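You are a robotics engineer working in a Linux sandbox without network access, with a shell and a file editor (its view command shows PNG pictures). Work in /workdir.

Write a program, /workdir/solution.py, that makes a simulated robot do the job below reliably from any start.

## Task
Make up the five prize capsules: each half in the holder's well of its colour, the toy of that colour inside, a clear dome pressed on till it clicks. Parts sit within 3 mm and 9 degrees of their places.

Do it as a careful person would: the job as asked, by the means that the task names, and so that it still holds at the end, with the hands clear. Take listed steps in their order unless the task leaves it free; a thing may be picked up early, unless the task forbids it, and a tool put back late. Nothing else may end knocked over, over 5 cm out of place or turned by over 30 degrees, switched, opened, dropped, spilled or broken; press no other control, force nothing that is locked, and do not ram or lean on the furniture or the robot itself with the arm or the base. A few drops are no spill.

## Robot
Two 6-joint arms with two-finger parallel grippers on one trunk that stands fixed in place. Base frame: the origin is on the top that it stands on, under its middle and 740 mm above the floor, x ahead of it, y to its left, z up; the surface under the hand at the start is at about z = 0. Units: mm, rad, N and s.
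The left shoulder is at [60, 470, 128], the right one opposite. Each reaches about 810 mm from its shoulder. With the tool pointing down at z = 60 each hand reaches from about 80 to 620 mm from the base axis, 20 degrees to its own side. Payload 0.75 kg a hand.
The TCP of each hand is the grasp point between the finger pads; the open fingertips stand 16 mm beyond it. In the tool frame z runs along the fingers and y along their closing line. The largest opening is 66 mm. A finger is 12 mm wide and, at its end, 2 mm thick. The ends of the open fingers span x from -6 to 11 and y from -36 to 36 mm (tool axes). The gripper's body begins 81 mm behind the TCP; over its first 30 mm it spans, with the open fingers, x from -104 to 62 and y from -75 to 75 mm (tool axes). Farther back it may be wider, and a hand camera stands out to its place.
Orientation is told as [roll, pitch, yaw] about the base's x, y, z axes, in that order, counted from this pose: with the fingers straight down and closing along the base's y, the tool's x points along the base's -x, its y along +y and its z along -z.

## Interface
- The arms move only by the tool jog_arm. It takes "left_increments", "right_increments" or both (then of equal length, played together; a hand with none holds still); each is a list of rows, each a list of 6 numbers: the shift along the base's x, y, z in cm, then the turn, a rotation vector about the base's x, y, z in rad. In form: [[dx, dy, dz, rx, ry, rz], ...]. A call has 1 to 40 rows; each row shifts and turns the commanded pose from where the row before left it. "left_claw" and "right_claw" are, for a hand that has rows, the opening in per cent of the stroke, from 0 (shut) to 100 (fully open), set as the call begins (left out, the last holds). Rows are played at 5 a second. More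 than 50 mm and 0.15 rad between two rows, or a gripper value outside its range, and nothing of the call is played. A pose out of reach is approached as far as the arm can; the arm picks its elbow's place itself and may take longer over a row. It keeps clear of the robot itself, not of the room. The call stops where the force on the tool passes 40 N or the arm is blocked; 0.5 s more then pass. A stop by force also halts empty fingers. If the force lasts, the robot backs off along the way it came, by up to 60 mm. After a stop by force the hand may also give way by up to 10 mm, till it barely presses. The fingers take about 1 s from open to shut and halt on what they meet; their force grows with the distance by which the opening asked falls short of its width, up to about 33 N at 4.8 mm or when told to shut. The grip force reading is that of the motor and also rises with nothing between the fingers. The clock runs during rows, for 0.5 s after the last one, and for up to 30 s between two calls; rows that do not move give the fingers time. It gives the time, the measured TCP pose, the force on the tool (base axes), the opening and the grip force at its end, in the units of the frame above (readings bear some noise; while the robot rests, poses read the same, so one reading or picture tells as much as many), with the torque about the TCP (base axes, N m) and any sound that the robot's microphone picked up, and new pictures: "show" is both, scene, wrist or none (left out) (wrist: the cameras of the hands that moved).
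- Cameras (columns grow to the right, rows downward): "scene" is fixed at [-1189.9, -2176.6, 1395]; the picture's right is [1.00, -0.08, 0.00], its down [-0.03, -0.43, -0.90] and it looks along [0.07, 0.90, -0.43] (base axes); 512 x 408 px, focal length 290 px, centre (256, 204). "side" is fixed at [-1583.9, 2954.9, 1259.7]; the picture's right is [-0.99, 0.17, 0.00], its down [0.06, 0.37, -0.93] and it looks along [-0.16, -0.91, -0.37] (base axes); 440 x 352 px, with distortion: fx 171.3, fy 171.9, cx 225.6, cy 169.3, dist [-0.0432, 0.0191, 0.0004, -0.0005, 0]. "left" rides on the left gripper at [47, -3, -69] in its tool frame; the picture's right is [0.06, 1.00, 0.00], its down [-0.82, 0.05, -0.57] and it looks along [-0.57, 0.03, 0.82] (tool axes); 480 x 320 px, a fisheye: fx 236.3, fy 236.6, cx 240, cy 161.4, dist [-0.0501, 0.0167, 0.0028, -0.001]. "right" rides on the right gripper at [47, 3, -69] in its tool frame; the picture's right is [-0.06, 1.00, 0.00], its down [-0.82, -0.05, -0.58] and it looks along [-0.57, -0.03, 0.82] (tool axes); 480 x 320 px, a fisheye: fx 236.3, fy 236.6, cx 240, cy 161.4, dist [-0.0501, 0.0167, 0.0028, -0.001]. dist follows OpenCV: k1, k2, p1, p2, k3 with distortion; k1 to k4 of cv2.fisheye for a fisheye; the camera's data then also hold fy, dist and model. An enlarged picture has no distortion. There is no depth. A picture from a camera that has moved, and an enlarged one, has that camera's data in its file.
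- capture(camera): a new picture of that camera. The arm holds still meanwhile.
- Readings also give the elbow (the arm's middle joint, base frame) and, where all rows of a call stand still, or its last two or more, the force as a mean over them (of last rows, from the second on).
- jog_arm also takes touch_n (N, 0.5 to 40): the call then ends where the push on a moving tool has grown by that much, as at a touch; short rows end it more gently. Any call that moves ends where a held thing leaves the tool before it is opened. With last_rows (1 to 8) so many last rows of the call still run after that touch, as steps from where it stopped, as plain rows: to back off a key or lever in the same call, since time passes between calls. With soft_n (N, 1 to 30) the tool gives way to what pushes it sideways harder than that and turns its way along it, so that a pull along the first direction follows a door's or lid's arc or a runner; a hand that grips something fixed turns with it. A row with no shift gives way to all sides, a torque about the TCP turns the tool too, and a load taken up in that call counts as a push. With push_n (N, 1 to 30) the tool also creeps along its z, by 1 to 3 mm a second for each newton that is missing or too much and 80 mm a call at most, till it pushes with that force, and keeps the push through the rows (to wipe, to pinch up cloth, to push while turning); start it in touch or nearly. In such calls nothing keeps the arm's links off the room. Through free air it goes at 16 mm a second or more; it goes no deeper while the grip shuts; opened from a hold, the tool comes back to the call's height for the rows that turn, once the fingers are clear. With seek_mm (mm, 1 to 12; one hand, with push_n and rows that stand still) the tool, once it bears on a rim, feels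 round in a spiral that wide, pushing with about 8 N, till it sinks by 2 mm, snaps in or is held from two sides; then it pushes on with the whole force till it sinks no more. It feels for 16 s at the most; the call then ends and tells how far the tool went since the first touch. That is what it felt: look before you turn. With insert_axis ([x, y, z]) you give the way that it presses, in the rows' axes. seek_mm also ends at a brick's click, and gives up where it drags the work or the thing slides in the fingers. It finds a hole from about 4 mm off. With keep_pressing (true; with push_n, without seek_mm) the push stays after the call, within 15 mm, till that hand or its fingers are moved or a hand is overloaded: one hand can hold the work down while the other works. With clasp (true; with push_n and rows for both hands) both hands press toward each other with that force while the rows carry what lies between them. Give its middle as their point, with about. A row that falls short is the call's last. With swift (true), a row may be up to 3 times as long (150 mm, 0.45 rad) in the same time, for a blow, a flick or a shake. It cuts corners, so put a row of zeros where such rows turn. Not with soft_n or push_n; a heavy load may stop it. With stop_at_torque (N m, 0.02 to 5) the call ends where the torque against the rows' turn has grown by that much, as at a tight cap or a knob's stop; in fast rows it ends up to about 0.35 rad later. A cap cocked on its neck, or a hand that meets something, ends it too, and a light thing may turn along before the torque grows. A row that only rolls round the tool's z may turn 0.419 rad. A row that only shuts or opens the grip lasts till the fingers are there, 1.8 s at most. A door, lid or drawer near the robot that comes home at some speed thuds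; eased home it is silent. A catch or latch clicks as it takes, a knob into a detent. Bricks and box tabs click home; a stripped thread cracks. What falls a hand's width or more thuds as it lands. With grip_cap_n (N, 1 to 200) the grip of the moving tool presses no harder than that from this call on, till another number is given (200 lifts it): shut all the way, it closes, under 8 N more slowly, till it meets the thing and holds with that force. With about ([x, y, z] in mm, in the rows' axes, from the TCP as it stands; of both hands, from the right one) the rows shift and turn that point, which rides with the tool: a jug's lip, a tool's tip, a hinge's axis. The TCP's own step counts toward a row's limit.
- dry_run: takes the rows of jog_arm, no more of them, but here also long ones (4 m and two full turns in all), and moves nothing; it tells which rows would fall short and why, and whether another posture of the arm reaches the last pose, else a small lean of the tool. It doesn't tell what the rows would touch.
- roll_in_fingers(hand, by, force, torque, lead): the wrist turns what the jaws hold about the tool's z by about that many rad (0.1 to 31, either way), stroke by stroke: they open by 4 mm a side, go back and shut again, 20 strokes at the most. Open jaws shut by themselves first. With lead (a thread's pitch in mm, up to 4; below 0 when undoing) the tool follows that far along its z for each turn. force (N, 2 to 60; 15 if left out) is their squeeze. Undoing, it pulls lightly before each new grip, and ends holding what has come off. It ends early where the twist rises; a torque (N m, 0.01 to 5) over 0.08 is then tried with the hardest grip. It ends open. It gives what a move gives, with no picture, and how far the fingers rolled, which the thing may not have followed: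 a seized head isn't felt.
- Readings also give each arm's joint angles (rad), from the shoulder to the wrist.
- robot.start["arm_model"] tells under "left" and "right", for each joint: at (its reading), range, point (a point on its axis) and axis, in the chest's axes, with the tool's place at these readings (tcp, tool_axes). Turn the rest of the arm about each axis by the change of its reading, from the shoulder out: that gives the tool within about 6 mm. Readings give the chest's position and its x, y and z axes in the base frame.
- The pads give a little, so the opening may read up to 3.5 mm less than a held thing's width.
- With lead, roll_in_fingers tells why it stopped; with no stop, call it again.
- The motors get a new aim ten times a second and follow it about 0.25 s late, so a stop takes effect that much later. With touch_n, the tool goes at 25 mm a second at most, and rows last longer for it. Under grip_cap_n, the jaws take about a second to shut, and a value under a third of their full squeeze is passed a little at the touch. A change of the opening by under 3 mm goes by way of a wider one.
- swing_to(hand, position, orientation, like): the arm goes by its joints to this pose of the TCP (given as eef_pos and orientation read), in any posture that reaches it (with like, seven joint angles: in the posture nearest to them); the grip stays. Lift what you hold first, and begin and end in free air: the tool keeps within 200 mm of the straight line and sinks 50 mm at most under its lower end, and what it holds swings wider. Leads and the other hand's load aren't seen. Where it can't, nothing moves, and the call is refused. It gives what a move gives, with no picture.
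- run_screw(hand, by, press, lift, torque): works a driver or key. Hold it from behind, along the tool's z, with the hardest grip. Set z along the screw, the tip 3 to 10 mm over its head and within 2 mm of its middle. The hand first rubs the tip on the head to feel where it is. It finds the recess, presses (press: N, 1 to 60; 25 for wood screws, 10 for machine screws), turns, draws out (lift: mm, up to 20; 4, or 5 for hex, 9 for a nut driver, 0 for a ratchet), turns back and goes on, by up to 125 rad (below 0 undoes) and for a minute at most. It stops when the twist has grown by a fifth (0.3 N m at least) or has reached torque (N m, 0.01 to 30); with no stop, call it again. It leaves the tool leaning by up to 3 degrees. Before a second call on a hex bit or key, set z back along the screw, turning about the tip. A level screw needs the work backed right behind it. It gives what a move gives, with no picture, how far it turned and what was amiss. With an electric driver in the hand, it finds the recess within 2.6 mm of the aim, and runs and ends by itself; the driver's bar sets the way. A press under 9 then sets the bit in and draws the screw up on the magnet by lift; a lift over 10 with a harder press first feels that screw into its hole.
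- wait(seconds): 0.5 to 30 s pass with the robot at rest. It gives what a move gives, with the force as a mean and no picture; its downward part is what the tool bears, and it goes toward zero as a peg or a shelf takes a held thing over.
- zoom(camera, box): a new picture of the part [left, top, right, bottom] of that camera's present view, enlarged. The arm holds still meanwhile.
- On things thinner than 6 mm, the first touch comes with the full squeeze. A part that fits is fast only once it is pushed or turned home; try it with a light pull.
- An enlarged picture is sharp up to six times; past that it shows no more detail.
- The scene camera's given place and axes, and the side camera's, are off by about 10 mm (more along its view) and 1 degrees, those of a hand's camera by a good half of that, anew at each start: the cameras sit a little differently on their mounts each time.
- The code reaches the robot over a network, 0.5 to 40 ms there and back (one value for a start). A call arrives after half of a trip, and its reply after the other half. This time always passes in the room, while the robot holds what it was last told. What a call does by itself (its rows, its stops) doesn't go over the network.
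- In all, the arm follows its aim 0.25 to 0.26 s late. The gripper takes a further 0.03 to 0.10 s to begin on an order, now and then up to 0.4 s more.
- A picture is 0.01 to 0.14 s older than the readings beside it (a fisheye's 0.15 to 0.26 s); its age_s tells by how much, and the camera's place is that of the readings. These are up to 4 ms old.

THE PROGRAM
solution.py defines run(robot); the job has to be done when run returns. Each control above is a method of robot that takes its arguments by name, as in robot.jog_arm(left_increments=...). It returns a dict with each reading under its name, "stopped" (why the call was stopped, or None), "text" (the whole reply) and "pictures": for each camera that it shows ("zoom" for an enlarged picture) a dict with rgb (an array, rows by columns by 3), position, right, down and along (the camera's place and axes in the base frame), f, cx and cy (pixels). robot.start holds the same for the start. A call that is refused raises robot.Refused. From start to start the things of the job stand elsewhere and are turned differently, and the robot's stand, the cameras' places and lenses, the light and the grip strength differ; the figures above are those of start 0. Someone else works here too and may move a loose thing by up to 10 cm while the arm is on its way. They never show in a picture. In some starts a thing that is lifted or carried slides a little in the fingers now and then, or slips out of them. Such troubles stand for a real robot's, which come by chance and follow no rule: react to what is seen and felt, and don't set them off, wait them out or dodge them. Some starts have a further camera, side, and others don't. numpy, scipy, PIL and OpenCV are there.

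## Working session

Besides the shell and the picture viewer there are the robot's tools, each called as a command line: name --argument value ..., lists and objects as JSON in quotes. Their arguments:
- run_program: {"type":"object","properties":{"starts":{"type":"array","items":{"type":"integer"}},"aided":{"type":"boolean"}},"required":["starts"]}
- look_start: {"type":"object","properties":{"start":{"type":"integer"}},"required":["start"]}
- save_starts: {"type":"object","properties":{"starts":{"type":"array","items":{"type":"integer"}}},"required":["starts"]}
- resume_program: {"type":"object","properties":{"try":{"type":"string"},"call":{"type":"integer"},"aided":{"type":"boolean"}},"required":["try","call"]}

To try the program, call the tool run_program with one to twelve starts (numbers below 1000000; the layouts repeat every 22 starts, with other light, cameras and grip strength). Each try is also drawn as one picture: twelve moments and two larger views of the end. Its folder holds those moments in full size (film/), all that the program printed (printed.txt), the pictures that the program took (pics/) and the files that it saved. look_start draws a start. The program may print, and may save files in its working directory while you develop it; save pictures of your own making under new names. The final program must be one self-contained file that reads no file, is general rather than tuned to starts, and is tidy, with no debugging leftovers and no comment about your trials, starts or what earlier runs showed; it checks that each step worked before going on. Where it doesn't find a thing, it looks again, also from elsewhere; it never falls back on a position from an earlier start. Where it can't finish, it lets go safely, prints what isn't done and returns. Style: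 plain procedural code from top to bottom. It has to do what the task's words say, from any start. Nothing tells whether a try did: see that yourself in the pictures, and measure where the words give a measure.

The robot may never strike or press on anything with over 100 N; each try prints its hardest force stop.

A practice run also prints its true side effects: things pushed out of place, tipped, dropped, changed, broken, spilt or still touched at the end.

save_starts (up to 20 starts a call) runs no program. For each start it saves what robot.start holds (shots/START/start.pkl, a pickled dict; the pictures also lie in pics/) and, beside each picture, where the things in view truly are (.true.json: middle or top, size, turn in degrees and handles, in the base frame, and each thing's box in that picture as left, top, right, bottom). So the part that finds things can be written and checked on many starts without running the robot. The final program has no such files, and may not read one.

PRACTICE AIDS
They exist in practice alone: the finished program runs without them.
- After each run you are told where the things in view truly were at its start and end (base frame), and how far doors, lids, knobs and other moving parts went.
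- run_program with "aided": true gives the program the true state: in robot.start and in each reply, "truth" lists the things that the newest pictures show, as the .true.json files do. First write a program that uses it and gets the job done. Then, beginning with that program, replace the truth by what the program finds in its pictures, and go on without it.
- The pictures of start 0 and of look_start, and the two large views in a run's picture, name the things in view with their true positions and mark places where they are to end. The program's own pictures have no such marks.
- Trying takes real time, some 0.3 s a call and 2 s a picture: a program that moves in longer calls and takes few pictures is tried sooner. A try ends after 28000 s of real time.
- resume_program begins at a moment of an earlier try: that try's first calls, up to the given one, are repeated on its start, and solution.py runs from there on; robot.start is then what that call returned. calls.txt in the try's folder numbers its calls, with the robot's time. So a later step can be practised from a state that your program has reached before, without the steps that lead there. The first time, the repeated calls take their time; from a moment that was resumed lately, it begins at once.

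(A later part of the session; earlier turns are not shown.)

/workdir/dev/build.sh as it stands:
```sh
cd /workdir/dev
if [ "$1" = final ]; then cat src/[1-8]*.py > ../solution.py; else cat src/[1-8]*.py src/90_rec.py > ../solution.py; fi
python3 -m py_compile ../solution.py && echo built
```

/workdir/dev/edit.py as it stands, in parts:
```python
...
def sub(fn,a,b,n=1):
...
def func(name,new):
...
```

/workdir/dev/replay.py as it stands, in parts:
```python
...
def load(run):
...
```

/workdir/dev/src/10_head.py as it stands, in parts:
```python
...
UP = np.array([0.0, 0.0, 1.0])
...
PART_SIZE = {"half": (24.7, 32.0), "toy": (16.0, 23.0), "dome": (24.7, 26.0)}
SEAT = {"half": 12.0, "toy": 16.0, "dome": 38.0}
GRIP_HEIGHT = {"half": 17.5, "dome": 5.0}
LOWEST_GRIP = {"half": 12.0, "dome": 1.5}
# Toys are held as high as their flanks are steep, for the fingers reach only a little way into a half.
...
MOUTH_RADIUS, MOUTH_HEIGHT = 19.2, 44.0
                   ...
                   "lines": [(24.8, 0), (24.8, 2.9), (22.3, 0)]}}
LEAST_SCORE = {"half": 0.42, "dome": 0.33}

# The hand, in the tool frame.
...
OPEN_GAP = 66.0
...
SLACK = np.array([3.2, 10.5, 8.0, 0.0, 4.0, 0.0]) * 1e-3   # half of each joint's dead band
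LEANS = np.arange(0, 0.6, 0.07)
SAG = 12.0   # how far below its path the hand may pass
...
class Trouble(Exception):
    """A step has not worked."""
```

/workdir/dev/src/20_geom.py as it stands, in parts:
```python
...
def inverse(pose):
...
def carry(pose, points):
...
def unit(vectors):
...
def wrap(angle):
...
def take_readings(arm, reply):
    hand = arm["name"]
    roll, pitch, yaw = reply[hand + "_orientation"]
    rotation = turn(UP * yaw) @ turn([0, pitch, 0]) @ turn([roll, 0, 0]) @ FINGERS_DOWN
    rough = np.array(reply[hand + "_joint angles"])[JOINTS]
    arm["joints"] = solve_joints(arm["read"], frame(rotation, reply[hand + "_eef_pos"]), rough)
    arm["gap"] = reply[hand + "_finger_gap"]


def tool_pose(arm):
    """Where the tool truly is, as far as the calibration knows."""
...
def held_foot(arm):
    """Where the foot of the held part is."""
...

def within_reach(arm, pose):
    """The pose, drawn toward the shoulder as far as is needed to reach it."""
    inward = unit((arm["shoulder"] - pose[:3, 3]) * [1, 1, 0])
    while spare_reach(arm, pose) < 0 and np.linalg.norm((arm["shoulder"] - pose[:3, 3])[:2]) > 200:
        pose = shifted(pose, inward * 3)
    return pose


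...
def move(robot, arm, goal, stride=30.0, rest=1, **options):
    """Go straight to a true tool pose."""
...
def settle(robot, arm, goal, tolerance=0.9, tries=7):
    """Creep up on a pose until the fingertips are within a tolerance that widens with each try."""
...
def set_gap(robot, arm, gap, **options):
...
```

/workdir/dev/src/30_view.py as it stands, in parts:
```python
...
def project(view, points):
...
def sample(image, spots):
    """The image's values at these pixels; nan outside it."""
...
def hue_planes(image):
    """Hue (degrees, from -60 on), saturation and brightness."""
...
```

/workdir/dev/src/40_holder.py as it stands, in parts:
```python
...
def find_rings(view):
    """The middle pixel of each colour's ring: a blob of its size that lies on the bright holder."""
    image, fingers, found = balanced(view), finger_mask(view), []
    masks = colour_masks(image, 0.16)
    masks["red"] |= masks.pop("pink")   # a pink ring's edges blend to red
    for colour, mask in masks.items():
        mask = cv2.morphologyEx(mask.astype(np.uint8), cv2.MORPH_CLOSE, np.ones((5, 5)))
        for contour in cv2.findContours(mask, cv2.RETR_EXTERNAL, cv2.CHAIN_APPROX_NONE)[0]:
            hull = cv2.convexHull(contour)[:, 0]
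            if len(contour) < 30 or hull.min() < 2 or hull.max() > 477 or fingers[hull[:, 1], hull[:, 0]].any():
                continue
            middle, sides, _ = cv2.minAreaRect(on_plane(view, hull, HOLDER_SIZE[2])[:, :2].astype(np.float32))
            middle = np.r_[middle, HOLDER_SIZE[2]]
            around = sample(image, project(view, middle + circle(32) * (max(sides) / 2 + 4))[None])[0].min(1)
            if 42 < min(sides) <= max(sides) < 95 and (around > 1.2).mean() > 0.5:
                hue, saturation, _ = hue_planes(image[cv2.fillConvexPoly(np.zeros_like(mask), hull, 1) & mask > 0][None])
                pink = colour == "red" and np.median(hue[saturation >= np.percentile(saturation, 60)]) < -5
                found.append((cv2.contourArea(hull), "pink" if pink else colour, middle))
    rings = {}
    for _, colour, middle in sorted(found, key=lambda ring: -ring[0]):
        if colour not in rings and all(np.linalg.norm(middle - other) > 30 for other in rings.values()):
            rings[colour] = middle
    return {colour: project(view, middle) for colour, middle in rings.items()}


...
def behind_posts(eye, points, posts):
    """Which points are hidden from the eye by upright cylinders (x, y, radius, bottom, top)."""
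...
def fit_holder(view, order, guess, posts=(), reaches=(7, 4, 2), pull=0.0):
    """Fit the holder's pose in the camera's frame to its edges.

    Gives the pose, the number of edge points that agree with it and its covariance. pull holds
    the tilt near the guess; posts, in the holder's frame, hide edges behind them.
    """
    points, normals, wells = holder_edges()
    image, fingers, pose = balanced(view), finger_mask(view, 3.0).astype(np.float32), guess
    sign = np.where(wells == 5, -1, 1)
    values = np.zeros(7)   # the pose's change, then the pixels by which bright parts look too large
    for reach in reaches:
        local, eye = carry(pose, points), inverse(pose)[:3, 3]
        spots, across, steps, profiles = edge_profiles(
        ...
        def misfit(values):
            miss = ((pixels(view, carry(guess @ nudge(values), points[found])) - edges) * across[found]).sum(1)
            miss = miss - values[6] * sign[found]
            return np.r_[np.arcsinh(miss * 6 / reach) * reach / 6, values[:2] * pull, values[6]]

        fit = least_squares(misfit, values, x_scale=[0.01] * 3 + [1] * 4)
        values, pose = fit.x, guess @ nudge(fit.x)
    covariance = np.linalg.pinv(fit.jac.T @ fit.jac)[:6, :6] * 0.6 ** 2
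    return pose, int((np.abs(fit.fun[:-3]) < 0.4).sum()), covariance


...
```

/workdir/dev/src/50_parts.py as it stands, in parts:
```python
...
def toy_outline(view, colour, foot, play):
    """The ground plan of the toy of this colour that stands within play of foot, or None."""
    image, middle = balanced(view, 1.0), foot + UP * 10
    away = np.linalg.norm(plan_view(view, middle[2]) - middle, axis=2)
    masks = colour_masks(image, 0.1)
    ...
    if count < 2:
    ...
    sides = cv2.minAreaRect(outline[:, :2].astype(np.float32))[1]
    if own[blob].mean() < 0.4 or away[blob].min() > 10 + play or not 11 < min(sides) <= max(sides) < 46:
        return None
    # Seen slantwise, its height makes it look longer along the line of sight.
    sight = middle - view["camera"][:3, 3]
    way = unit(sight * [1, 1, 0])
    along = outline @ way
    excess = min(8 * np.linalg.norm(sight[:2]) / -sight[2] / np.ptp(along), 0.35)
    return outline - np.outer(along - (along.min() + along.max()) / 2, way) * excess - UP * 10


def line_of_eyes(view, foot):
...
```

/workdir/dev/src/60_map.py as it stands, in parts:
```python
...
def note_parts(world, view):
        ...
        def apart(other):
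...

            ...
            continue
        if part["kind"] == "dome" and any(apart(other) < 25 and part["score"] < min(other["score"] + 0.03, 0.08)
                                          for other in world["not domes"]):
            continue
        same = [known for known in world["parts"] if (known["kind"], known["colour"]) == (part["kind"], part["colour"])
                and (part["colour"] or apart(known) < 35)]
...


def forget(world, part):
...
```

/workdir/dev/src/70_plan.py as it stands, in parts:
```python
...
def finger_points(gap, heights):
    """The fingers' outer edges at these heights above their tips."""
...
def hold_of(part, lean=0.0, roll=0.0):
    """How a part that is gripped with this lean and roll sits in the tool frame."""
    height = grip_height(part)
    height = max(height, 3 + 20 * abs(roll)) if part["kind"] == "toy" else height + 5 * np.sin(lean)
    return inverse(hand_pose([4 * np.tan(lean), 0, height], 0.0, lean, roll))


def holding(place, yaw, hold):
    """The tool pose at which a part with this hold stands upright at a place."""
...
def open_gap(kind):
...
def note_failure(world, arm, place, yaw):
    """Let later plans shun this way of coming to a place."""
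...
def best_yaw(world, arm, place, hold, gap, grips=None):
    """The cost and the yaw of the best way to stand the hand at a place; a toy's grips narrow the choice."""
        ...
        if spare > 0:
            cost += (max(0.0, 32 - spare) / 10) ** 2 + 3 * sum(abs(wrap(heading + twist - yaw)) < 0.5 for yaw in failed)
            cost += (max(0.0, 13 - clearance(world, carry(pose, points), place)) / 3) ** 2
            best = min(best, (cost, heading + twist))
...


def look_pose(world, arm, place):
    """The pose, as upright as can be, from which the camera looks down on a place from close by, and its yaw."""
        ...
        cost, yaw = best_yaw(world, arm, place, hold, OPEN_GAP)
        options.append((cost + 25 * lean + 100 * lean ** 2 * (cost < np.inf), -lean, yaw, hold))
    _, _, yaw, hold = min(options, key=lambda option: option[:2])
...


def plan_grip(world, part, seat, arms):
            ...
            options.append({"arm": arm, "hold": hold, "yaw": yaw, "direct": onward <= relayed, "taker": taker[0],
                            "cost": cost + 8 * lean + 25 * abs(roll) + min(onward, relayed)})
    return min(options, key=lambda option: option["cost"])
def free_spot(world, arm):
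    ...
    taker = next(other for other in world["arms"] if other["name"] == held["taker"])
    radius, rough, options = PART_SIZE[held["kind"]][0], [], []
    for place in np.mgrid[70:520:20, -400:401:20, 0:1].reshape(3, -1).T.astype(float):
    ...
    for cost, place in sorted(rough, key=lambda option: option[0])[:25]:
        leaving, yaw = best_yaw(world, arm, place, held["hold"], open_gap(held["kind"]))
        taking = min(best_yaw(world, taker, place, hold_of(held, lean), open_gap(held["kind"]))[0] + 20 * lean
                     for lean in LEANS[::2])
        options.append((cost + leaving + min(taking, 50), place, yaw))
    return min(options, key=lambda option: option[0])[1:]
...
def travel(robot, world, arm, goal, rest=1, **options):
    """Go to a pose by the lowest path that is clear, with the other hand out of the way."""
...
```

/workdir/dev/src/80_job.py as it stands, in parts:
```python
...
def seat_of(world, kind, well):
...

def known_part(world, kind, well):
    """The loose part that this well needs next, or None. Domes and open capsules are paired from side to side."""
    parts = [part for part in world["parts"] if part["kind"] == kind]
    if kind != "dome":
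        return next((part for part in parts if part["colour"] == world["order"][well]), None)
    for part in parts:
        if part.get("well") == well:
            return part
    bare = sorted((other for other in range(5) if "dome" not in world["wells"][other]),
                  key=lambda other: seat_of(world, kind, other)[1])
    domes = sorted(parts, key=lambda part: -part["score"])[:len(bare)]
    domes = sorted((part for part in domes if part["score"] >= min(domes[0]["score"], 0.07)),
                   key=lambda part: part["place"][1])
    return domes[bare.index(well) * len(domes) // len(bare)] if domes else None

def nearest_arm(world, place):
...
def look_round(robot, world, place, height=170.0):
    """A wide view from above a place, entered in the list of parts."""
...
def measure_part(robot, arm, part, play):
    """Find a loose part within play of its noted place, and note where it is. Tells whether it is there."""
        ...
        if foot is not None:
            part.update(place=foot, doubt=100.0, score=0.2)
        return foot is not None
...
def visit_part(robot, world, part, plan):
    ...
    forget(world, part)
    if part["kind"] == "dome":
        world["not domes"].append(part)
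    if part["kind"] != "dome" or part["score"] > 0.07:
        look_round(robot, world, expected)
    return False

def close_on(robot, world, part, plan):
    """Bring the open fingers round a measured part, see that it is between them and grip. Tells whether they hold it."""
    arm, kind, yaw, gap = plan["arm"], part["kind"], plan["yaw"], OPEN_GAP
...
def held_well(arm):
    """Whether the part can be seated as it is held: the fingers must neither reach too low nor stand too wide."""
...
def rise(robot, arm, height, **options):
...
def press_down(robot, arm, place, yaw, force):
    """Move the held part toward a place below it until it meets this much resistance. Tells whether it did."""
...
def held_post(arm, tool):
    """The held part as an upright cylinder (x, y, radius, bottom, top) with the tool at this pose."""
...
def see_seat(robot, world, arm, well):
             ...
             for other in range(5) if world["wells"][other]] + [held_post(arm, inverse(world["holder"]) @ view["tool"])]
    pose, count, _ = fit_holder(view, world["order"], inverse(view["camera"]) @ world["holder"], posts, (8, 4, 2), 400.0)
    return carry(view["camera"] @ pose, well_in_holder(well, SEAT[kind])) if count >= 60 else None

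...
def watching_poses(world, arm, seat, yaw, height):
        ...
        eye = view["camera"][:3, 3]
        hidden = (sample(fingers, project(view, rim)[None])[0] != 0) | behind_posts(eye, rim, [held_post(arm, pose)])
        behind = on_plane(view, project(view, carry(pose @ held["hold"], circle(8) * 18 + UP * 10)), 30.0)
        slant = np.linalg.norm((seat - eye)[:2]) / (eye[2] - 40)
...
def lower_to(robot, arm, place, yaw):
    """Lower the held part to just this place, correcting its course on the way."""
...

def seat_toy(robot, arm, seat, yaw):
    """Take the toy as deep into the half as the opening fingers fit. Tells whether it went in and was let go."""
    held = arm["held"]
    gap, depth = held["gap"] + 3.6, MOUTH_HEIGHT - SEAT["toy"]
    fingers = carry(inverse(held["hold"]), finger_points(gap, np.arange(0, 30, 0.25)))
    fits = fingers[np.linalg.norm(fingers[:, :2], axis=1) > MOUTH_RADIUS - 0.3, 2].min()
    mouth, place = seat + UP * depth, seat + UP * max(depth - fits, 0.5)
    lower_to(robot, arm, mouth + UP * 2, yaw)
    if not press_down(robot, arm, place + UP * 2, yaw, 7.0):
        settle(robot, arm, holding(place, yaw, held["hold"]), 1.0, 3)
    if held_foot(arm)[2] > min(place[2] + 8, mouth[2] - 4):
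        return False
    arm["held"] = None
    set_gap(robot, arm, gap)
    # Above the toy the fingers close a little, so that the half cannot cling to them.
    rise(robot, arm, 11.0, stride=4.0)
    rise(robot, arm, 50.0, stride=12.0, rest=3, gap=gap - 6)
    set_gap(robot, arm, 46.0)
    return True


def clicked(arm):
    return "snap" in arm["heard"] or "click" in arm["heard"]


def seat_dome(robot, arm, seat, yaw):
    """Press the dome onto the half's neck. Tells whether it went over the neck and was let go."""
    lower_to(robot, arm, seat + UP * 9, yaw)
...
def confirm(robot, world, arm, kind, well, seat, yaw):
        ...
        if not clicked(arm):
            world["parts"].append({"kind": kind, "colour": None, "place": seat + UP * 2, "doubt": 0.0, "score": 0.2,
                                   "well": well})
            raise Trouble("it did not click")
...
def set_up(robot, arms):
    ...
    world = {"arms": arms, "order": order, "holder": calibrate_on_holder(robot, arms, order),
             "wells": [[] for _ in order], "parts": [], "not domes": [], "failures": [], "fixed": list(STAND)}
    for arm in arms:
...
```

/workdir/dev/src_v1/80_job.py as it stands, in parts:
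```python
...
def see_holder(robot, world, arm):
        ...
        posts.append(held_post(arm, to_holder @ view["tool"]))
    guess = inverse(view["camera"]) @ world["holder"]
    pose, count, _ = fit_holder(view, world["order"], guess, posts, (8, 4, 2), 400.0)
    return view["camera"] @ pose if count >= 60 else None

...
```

View /workdir/v/a.png

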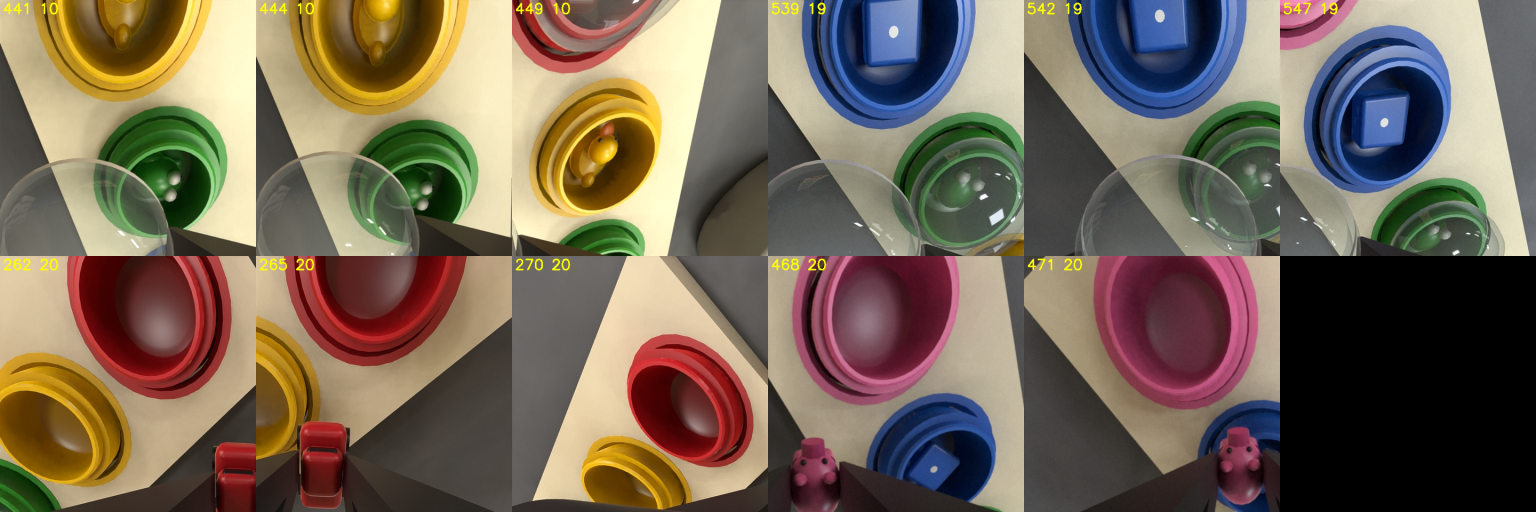

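```bash
cd /workdir/dev && cp -r src src_v2 && cat > ed1.py <<'EOF'
exec(open('/workdir/dev/edit.py').read())
# --- near the shoulder
sub('10','LEANS = np.arange(0, 0.6, 0.07)','LEANS = np.arange(-4, 9) * 0.07')
sub('10','GRIP_HEIGHT = {"half": 17.5, "dome": 5.0}\nLOWEST_GRIP = {"half": 12.0, "dome": 1.5}','GRIP_HEIGHT = {"half": 18.0, "dome": 6.0}\nLOWEST_GRIP = {"half": 12.0, "dome": 1.0}')
sub('20','def within_reach(arm, pose):','''def spare_room(arm, pose):
    """How much nearer to its shoulder the hand could come before the robot stops it."""
    body = carry(pose, [[62, y, -70] for y in range(-90, 91, 45)] + [[0, -95, -70], [0, 95, -70], [-104, 0, -81]])
    return np.linalg.norm((body - arm["shoulder"])[:, :2], axis=1).min() - 78


def within_reach(arm, pose):''')
sub('70','height + 5 * np.sin(lean)','height + 5 * np.sin(abs(lean))')
sub('70','''            cost += (max(0.0, 32 - spare) / 10) ** 2 + 3 * sum(abs(wrap(heading + twist - yaw)) < 0.5 for yaw in failed)
''','''            cost += (max(0.0, 32 - spare) / 10) ** 2 + (max(0.0, 24 - spare_room(arm, pose)) / 4) ** 2
            cost += 3 * sum(abs(wrap(heading + twist - yaw)) < 0.5 for yaw in failed)
''')
sub('70','cost + 25 * lean + 100 * lean ** 2 * (cost < np.inf)','cost + 25 * abs(lean) + 100 * lean ** 2')
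sub('70','cost + 8 * lean + 25 * abs(roll)','cost + 8 * abs(lean) + 25 * abs(roll)')
sub('70','''        leaving, yaw = best_yaw(world, arm, place, held["hold"], open_gap(held["kind"]))
        taking = min(best_yaw(world, taker, place, hold_of(held, lean), open_gap(held["kind"]))[0] + 20 * lean
                     for lean in LEANS[::2])
''','''        leaving, yaw = best_yaw(world, arm, place, held["hold"], gap)
        grips = [(yaw + (0.0 if held_well(arm) else np.pi / 2), 0.0)] if held["kind"] == "toy" else None
        taking = min(best_yaw(world, taker, place, hold_of(held, lean), gap, grips)[0] + 20 * abs(lean)
                     for lean in LEANS[::2])
''')
sub('70','radius, rough, options = PART_SIZE[held["kind"]][0], [], []','radius, gap, rough, options = PART_SIZE[held["kind"]][0], open_gap(held["kind"]), [], []')
# --- slanted toys
sub('50','''    if own[blob].mean() < 0.4 or away[blob].min() > 10 + play or not 11 < min(sides) <= max(sides) < 46:
        return None
    # Seen slantwise, its height makes it look longer along the line of sight.
    sight = middle - view["camera"][:3, 3]
    way = unit(sight * [1, 1, 0])
    along = outline @ way
    excess = min(8 * np.linalg.norm(sight[:2]) / -sight[2] / np.ptp(along), 0.35)
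''','''    # Seen slantwise, its height makes it look longer along the line of sight.
    sight = middle - view["camera"][:3, 3]
    way, slant = unit(sight * [1, 1, 0]), np.linalg.norm(sight[:2]) / -sight[2]
    if own[blob].mean() < 0.4 or away[blob].min() > 10 + play or not 11 < min(sides) <= max(sides) < 38 + 16 * slant:
        return None
    along = outline @ way
    excess = min(8 * slant / np.ptp(along), 0.35)
''')
# --- domes
sub('60','''        if part["kind"] == "dome" and any(apart(other) < 25 and part["score"] < min(other["score"] + 0.03, 0.08)
                                          for other in world["not domes"]):
            continue
''','')
sub('80','"not domes": [], ','')
func('known_part','''
def known_part(world, kind, well):
    """The loose part that this well needs next, or None. Domes and open capsules are paired from side to side."""
    parts = [part for part in world["parts"] if part["kind"] == kind]
    if kind != "dome":
        return next((part for part in parts if part["colour"] == world["order"][well]), None)
    for part in parts:
        if part.get("well") == well:
            return part
    bare = sorted((other for other in range(5) if "dome" not in world["wells"][other]),
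                  key=lambda other: seat_of(world, kind, other)[1])
    parts.sort(key=lambda part: part["place"][1])
    return parts[bare.index(well) * len(parts) // len(bare)] if parts else None
''')
func('search','''
def sort_out_domes(robot, world):
    """Look closely at supposed domes, the likeliest first, until enough have proved real. Forget the others."""
    wanted = sum("dome" not in done for done in world["wells"])
    for part in sorted((part for part in world["parts"] if part["kind"] == "dome"), key=lambda part: -part["score"]):
        if part["score"] < CERTAIN and wanted > 0:
            arm = nearest_arm(world, part["place"])
            pose, yaw = look_pose(world, arm, part["place"])
            travel(robot, world, arm, pose, rest=3, gap=OPEN_GAP)
            if not measure_part(robot, arm, part, 14.0):
                note_failure(world, arm, part["place"], yaw)
        if part["score"] < CERTAIN:
            forget(world, part)
        else:
            wanted -= 1


def search(robot, world, kind, well):
    """The part that a well needs next; if it is not known, look all over the table for it."""
    here = seat_of(world, kind, well)
    spots = [np.array([x, y, 0.0]) for x in (110, 290, 470) for y in range(-375, 376, 150)]
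    while True:
        if kind == "dome":
            sort_out_domes(robot, world)
        if known_part(world, kind, well):
            return known_part(world, kind, well)
        if not spots:
            raise Trouble("it was not found")
        spots.sort(key=lambda spot: -np.linalg.norm(spot - here))
        here = spots.pop()
        look_round(robot, world, here)
''')
sub('10','LEAST_SCORE = {"half": 0.42, "dome": 0.33}','LEAST_SCORE = {"half": 0.42, "dome": 0.33}\nCERTAIN = 1.0   # the score of a part that has been seen from close by')
sub('80','doubt=100.0, score=0.2)','doubt=100.0, score=CERTAIN)')
sub('80','''"doubt": 0.0, "score": 0.2,
                                   "well": well})''','''"doubt": 0.0,
                                   "score": CERTAIN, "well": well})''')
sub('80','''    if part["kind"] == "dome":
        world["not domes"].append(part)
    if part["kind"] != "dome" or part["score"] > 0.07:
        look_round(robot, world, expected)
''','''    look_round(robot, world, expected)
''')
# --- watching poses
sub('80','''        hidden = (sample(fingers, project(view, rim)[None])[0] != 0) | behind_posts(eye, rim, [held_post(arm, pose)])
''','''        spots = project(view, rim)
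        hidden = (sample(fingers, spots[None])[0] != 0) | behind_posts(eye, rim, [held_post(arm, pose)])
        hidden |= spots[:, 1] < view["centre"][1] - 0.78 * view["f"]   # beyond the top of the camera's picture
''')
# --- toy release
func('seat_toy','''
def seat_toy(robot, arm, seat, yaw):
    """Take the toy as deep into the half as the opening fingers fit. Tells whether it went in and was let go."""
    held = arm["held"]
    gap, depth = held["gap"] + 3.6, MOUTH_HEIGHT - SEAT["toy"]
    fingers = carry(inverse(held["hold"]), finger_points(gap, np.arange(0, 30, 0.25)))
    fits = fingers[np.linalg.norm(fingers[:, :2], axis=1) > MOUTH_RADIUS - 1.6, 2].min()
    mouth, place = seat + UP * depth, seat + UP * np.clip(depth - fits, 0.5, depth - 6)
    lower_to(robot, arm, mouth + UP * 2, yaw)
    press_down(robot, arm, place + UP * 2, yaw, 7.0)
    if held_foot(arm)[2] > min(place[2] + 8, mouth[2] - 3):
        return False
    settle(robot, arm, holding(place, yaw, held["hold"]), 1.0, 3)
    arm["held"], release = None, tool_pose(arm)
    set_gap(robot, arm, gap)
    for narrower in (6.0, 10.0, 14.0):
        # Above the toy the fingers close a little, so that the half cannot cling to them.
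        rise(robot, arm, 9.0, stride=4.0)
        rise(robot, arm, 16.0, stride=4.0, gap=gap - narrower)
        set_gap(robot, arm, 46.0)
        if arm["gap"] > 40:
            break
        move(robot, arm, release, stride=2.0, touch_n=7.0)
        set_gap(robot, arm, gap - narrower)
    rise(robot, arm, 36.0, stride=12.0, rest=3)
    return True
''')
EOF
python3 ed1.py && sh build.sh && cat t38.py
```

```text
built
exec(open('lib.py').read())
import json,time
# plan every part of every layout from the true places
W=state('016_start6'); W['failures']=[]; W['fixed']=list(STAND)+W['fixed'][1:]
W['tall']=[]
for s in range(22):
    T={}
    for c in ('scene','side','left','right'):
        try: d=json.load(open(f'../shots/{s}/pics/000_{c}.true.json'))
        except Exception: continue
        for t in (d if isinstance(d,list) else d['things']): T[(t['name'],tuple(t['centre']))]=t
    H=[t for k,t in T.items() if 'holder' in k[0]][0]; W['holder']=flat_frame(*H['centre'][:2],np.radians(H['yaw']))
    col={v:k for k,v in TOYS.items()}; P=[]
    for t in T.values():
        p=np.array(t['centre'])*[1,1,0]; n=t['name'].split()[-1]; y=np.radians(t['yaw'])
        if n in col: P.append({'kind':'toy','colour':col[n],'place':p,'grips':[(y+np.pi/2*(n=='frog'),0),(y+np.pi/2*(n!='frog'),{'die':0,'frog':15}.get(n,20))]})
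        elif n=='dome': P.append({'kind':'dome','colour':None,'place':p})
    W['parts']=P; W['wells']=[['half'] for _ in range(5)]; out=[]; t0=time.time()
    for p in P:
        if p['kind']!='toy': continue
        r=plan_grip(W,p,seat_of(W,'toy',list(COLOURS).index(p['colour'])),W['arms'])
        off=(r['yaw']-p['grips'][0][0]+np.pi/4)%np.pi-np.pi/4
        lean,roll=np.arcsin(abs(r['hold'][2,0])),np.arcsin(r['hold'][1,2])
        if r['cost']>12 or abs(roll)>0: out.append('%s%s off %.1f lean %.2f roll %.2f %s %.0f'%(TOYS[p['colour']],p['place'][:2],off,lean,roll,'D' if r['direct'] else 'R',r['cost']))
    print(s,'%.1fs'%(time.time()-t0),' | '.join(out))
```

```bash
cd /workdir/dev && cat > t45.py <<'EOF'
from replay import *
import os,numpy as np,sys
for run in sorted(os.listdir('../runs')):
    if run[:3] not in sys.argv[1:] or not os.path.exists(f'../runs/{run}/log.pkl'): continue
    L=load(run); T0=[t for t in L[0][2].get('truth') or []]; out=[]
    last=T0
    for i,(n,k,o) in enumerate(L):
        T=o.get('truth')
        if not T: continue
        hands=[np.array(o[h+'_eef_pos']) for h in ('left','right') if h+'_eef_pos' in o]
        for t in T:
            same=[u for u in last if u['name']==t['name']]
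            if hands and same and min(np.linalg.norm(np.subtract(u['centre'],t['centre'])) for u in same)>8 and min(np.linalg.norm(h-t['centre']) for h in hands)>45 and len(T)==len(last):
                u=min(same,key=lambda u:np.linalg.norm(np.subtract(u['centre'],t['centre'])))
                out.append('%d:%s%s>%s t%s'%(i,t['name'][-4:],np.array(u['centre'],int),np.array(t['centre'],int),t['tilt']))
        last=T
    print(run,len(T0),' | '.join(out)[:300])
EOF
python3 t45.py 015 016 017
```

```text
015_start1 16 201: car[200  -5   9]>[209 -70   9] t0
015_start2 16 
015_start3 16 65:half[ 291 -217   16]>[ 221 -172   16] t0
015_start4 16 118:half[ 44 241  16]>[-12 318  16] t0
016_start10 16 326:half[128  50  36]>[129  50  28] t0 | 326: die[127  51  34]>[130  50  26] t0
016_start11 16 87:half[  89 -127   16]>[ 36 -88  16] t0 | 563:half[178   0  28]>[274  26  24] t90 | 563: pig[194  45 155]>[274  29  13] t107 | 579:half[267  29  24]>[253  37  24] t90 | 579: pig[264  32  13]>[249  41  13] t105
016_start12 14 343:half[217 205  37]>[217 205  28] t0 | 343: car[217 206  34]>[216 206  25] t0 | 542: die[201   5  82]>[198   7  26] t0
016_start5 16 435:half[336  53  28]>[330  57  42] t49 | 539:half[340  50  33]>[335  62  43] t51 | 550:half[338  58  39]>[337  53  28] t0
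016_start6 16 271:half[248 -84  36]>[249 -85  28] t0 | 271: pig[249 -83  35]>[247 -84  26] t0 | 346:half[257  49  37]>[256  48  28] t0 | 346:frog[254  48  33]>[253  48  25] t0 | 398:half[259 113  38]>[258 113  28] t0 | 398:duck[259 114  38]>[257 116  27] t0
016_start7 16 
016_start8 16 299:half[260  26  28]>[255  30  39] t43 | 306:half[255  25  37]>[258  25  28] t0 | 491:half[272 223  36]>[273 223  28] t0 | 491: car[272 222  33]>[273 222  25] t0
016_start9 16 
017_start10 16 65:half[ 355 -348   16]>[ 276 -335   16] t0 | 349:half[129  51  37]>[129  51  28] t0 | 349: die[128  51  34]>[128  50  26] t0 | 376:half[123 119  37]>[124 116  28] t0 | 376: pig[122 119  35]>[126 112  26] t0
017_start11 16 252:half[133 192  39]>[133 193  28] t0 | 253: car[132 191  88]>[133 192  25] t0 | 293:frog[449  28  19]>[413  46   7] t160
017_start14 16 619:half[283 207  38]>[284 207  28] t0 | 619: car[283 207  35]>[284 206  25] t0 | 712:half[271 -57  37]>[270 -57  28] t0 | 712: pig[270 -58  35]>[270 -58  26] t0 | 762:half[280 142  37]>[280 141  28] t0 | 762:duck[281 141  36]>[282 140  27] t0
017_start15 16 259:half[255 165  37]>[255 165  28] t0 | 259: car[255 165  34]>[255 165  25] t0 | 319:half[275  37  40]>[276  34  28] t0 | 319:frog[274  38  37]>[275  36  25] t0 | 602:half[264  99  28]>[165  86  16] t0 | 602: die[139  16  82]>[166  88  14] t0 | 602: pig[132  10  10]>[129   2  10] t0
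017_start16 16 145:half[161 292  16]>[ 68 318  16] t0 | 385: die[323 142  82]>[323 142  26] t0 | 432:half[326 209  37]>[326 209  28] t0 | 432: pig[326 208  35]>[327 208  26] t0
017_start17 16 444:half[239 176  39]>[239 175  28] t0 | 444: pig[238 179  37]>[242 175  26] t0
017_start18 16 500:half[361 -95  39]>[360 -94  28] t0 | 500: pig[361 -96  37]>[365 -95  26] t0
017_start19 16 411:half[ 313 -112   36]>[ 314 -112   28] t0
017_start20 16 428: die[296  44  79]>[296  44  26] t0 | 491: pig[295 -21  86]>[294 -20  23] t92
017_start21 16 289: car[132 -39   9]>[93 30  9] t0
017_start7 16 272:half[231 -48  36]>[232 -48  28] t0 | 343:duck[296 -49  84]>[299 -51  27] t0 | 426: die[432 -45  78]>[426 -48  26] t0 | 499: pig[494 -46  92]>[496 -42  23] t92
017_start9 16 390:half[ 280 -134   37]>[ 281 -132   28] t0 | 390: die[ 278 -135   35]>[ 280 -131   26] t0 | 420:half[ 280 -199   38]>[ 281 -199   28] t0 | 420: pig[ 281 -197   36]>[ 282 -197   26] t0
```

```bash
cd /workdir/dev && cat > ed2.py <<'EOF'
exec(open('/workdir/dev/edit.py').read())
sub('40','''    Gives the pose, the number of edge points that agree with it and its covariance. pull holds
    the tilt near the guess; posts, in the holder's frame, hide edges behind them.''','''    Gives the pose, the number of edge points that agree with it (none unless rings are among them) and its
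    covariance. pull holds the tilt near the guess; posts, in the holder's frame, hide edges behind them.''')
sub('40','''    return pose, int((np.abs(fit.fun[:-3]) < 0.4).sum()), covariance''','''    agreeing = wells[found][np.abs(fit.fun[:-3]) < 0.4]
    return pose, len(agreeing) * ((agreeing < 5).sum() >= 25), covariance''')
sub('40','''                hue, saturation, _ = hue_planes(image[cv2.fillConvexPoly(np.zeros_like(mask), hull, 1) & mask > 0][None])
''','''                ring = cv2.fillConvexPoly(np.zeros_like(mask), hull, 1) & mask
                hue, saturation, _ = hue_planes(image[ring > 0][None])
''')
sub('80','''    """Bring the open fingers round a measured part, see that it is between them and grip. Tells whether they hold it."""''','''    """Bring the open fingers round a measured part, see that it is between them and grip. Tells whether they hold."""''')
sub('80','''    pose, count, _ = fit_holder(view, world["order"], inverse(view["camera"]) @ world["holder"], posts, (8, 4, 2), 400.0)
''','''    guess = inverse(view["camera"]) @ world["holder"]
    pose, count, _ = fit_holder(view, world["order"], guess, posts, (8, 4, 2), 400.0)
''')
EOF
python3 ed2.py; sed -i 's/_trace(.look_round., lambda/_trace("sort_out_domes", after=lambda r, ro, w: [[p["place"][:2].round() for p in w["parts"] if p["kind"] == "dome"]])\n&/' src/90_rec.py; sh build.sh; awk 'length>120{print FILENAME": "FNR}' src/[1-8]*.py
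```

```text
built
```

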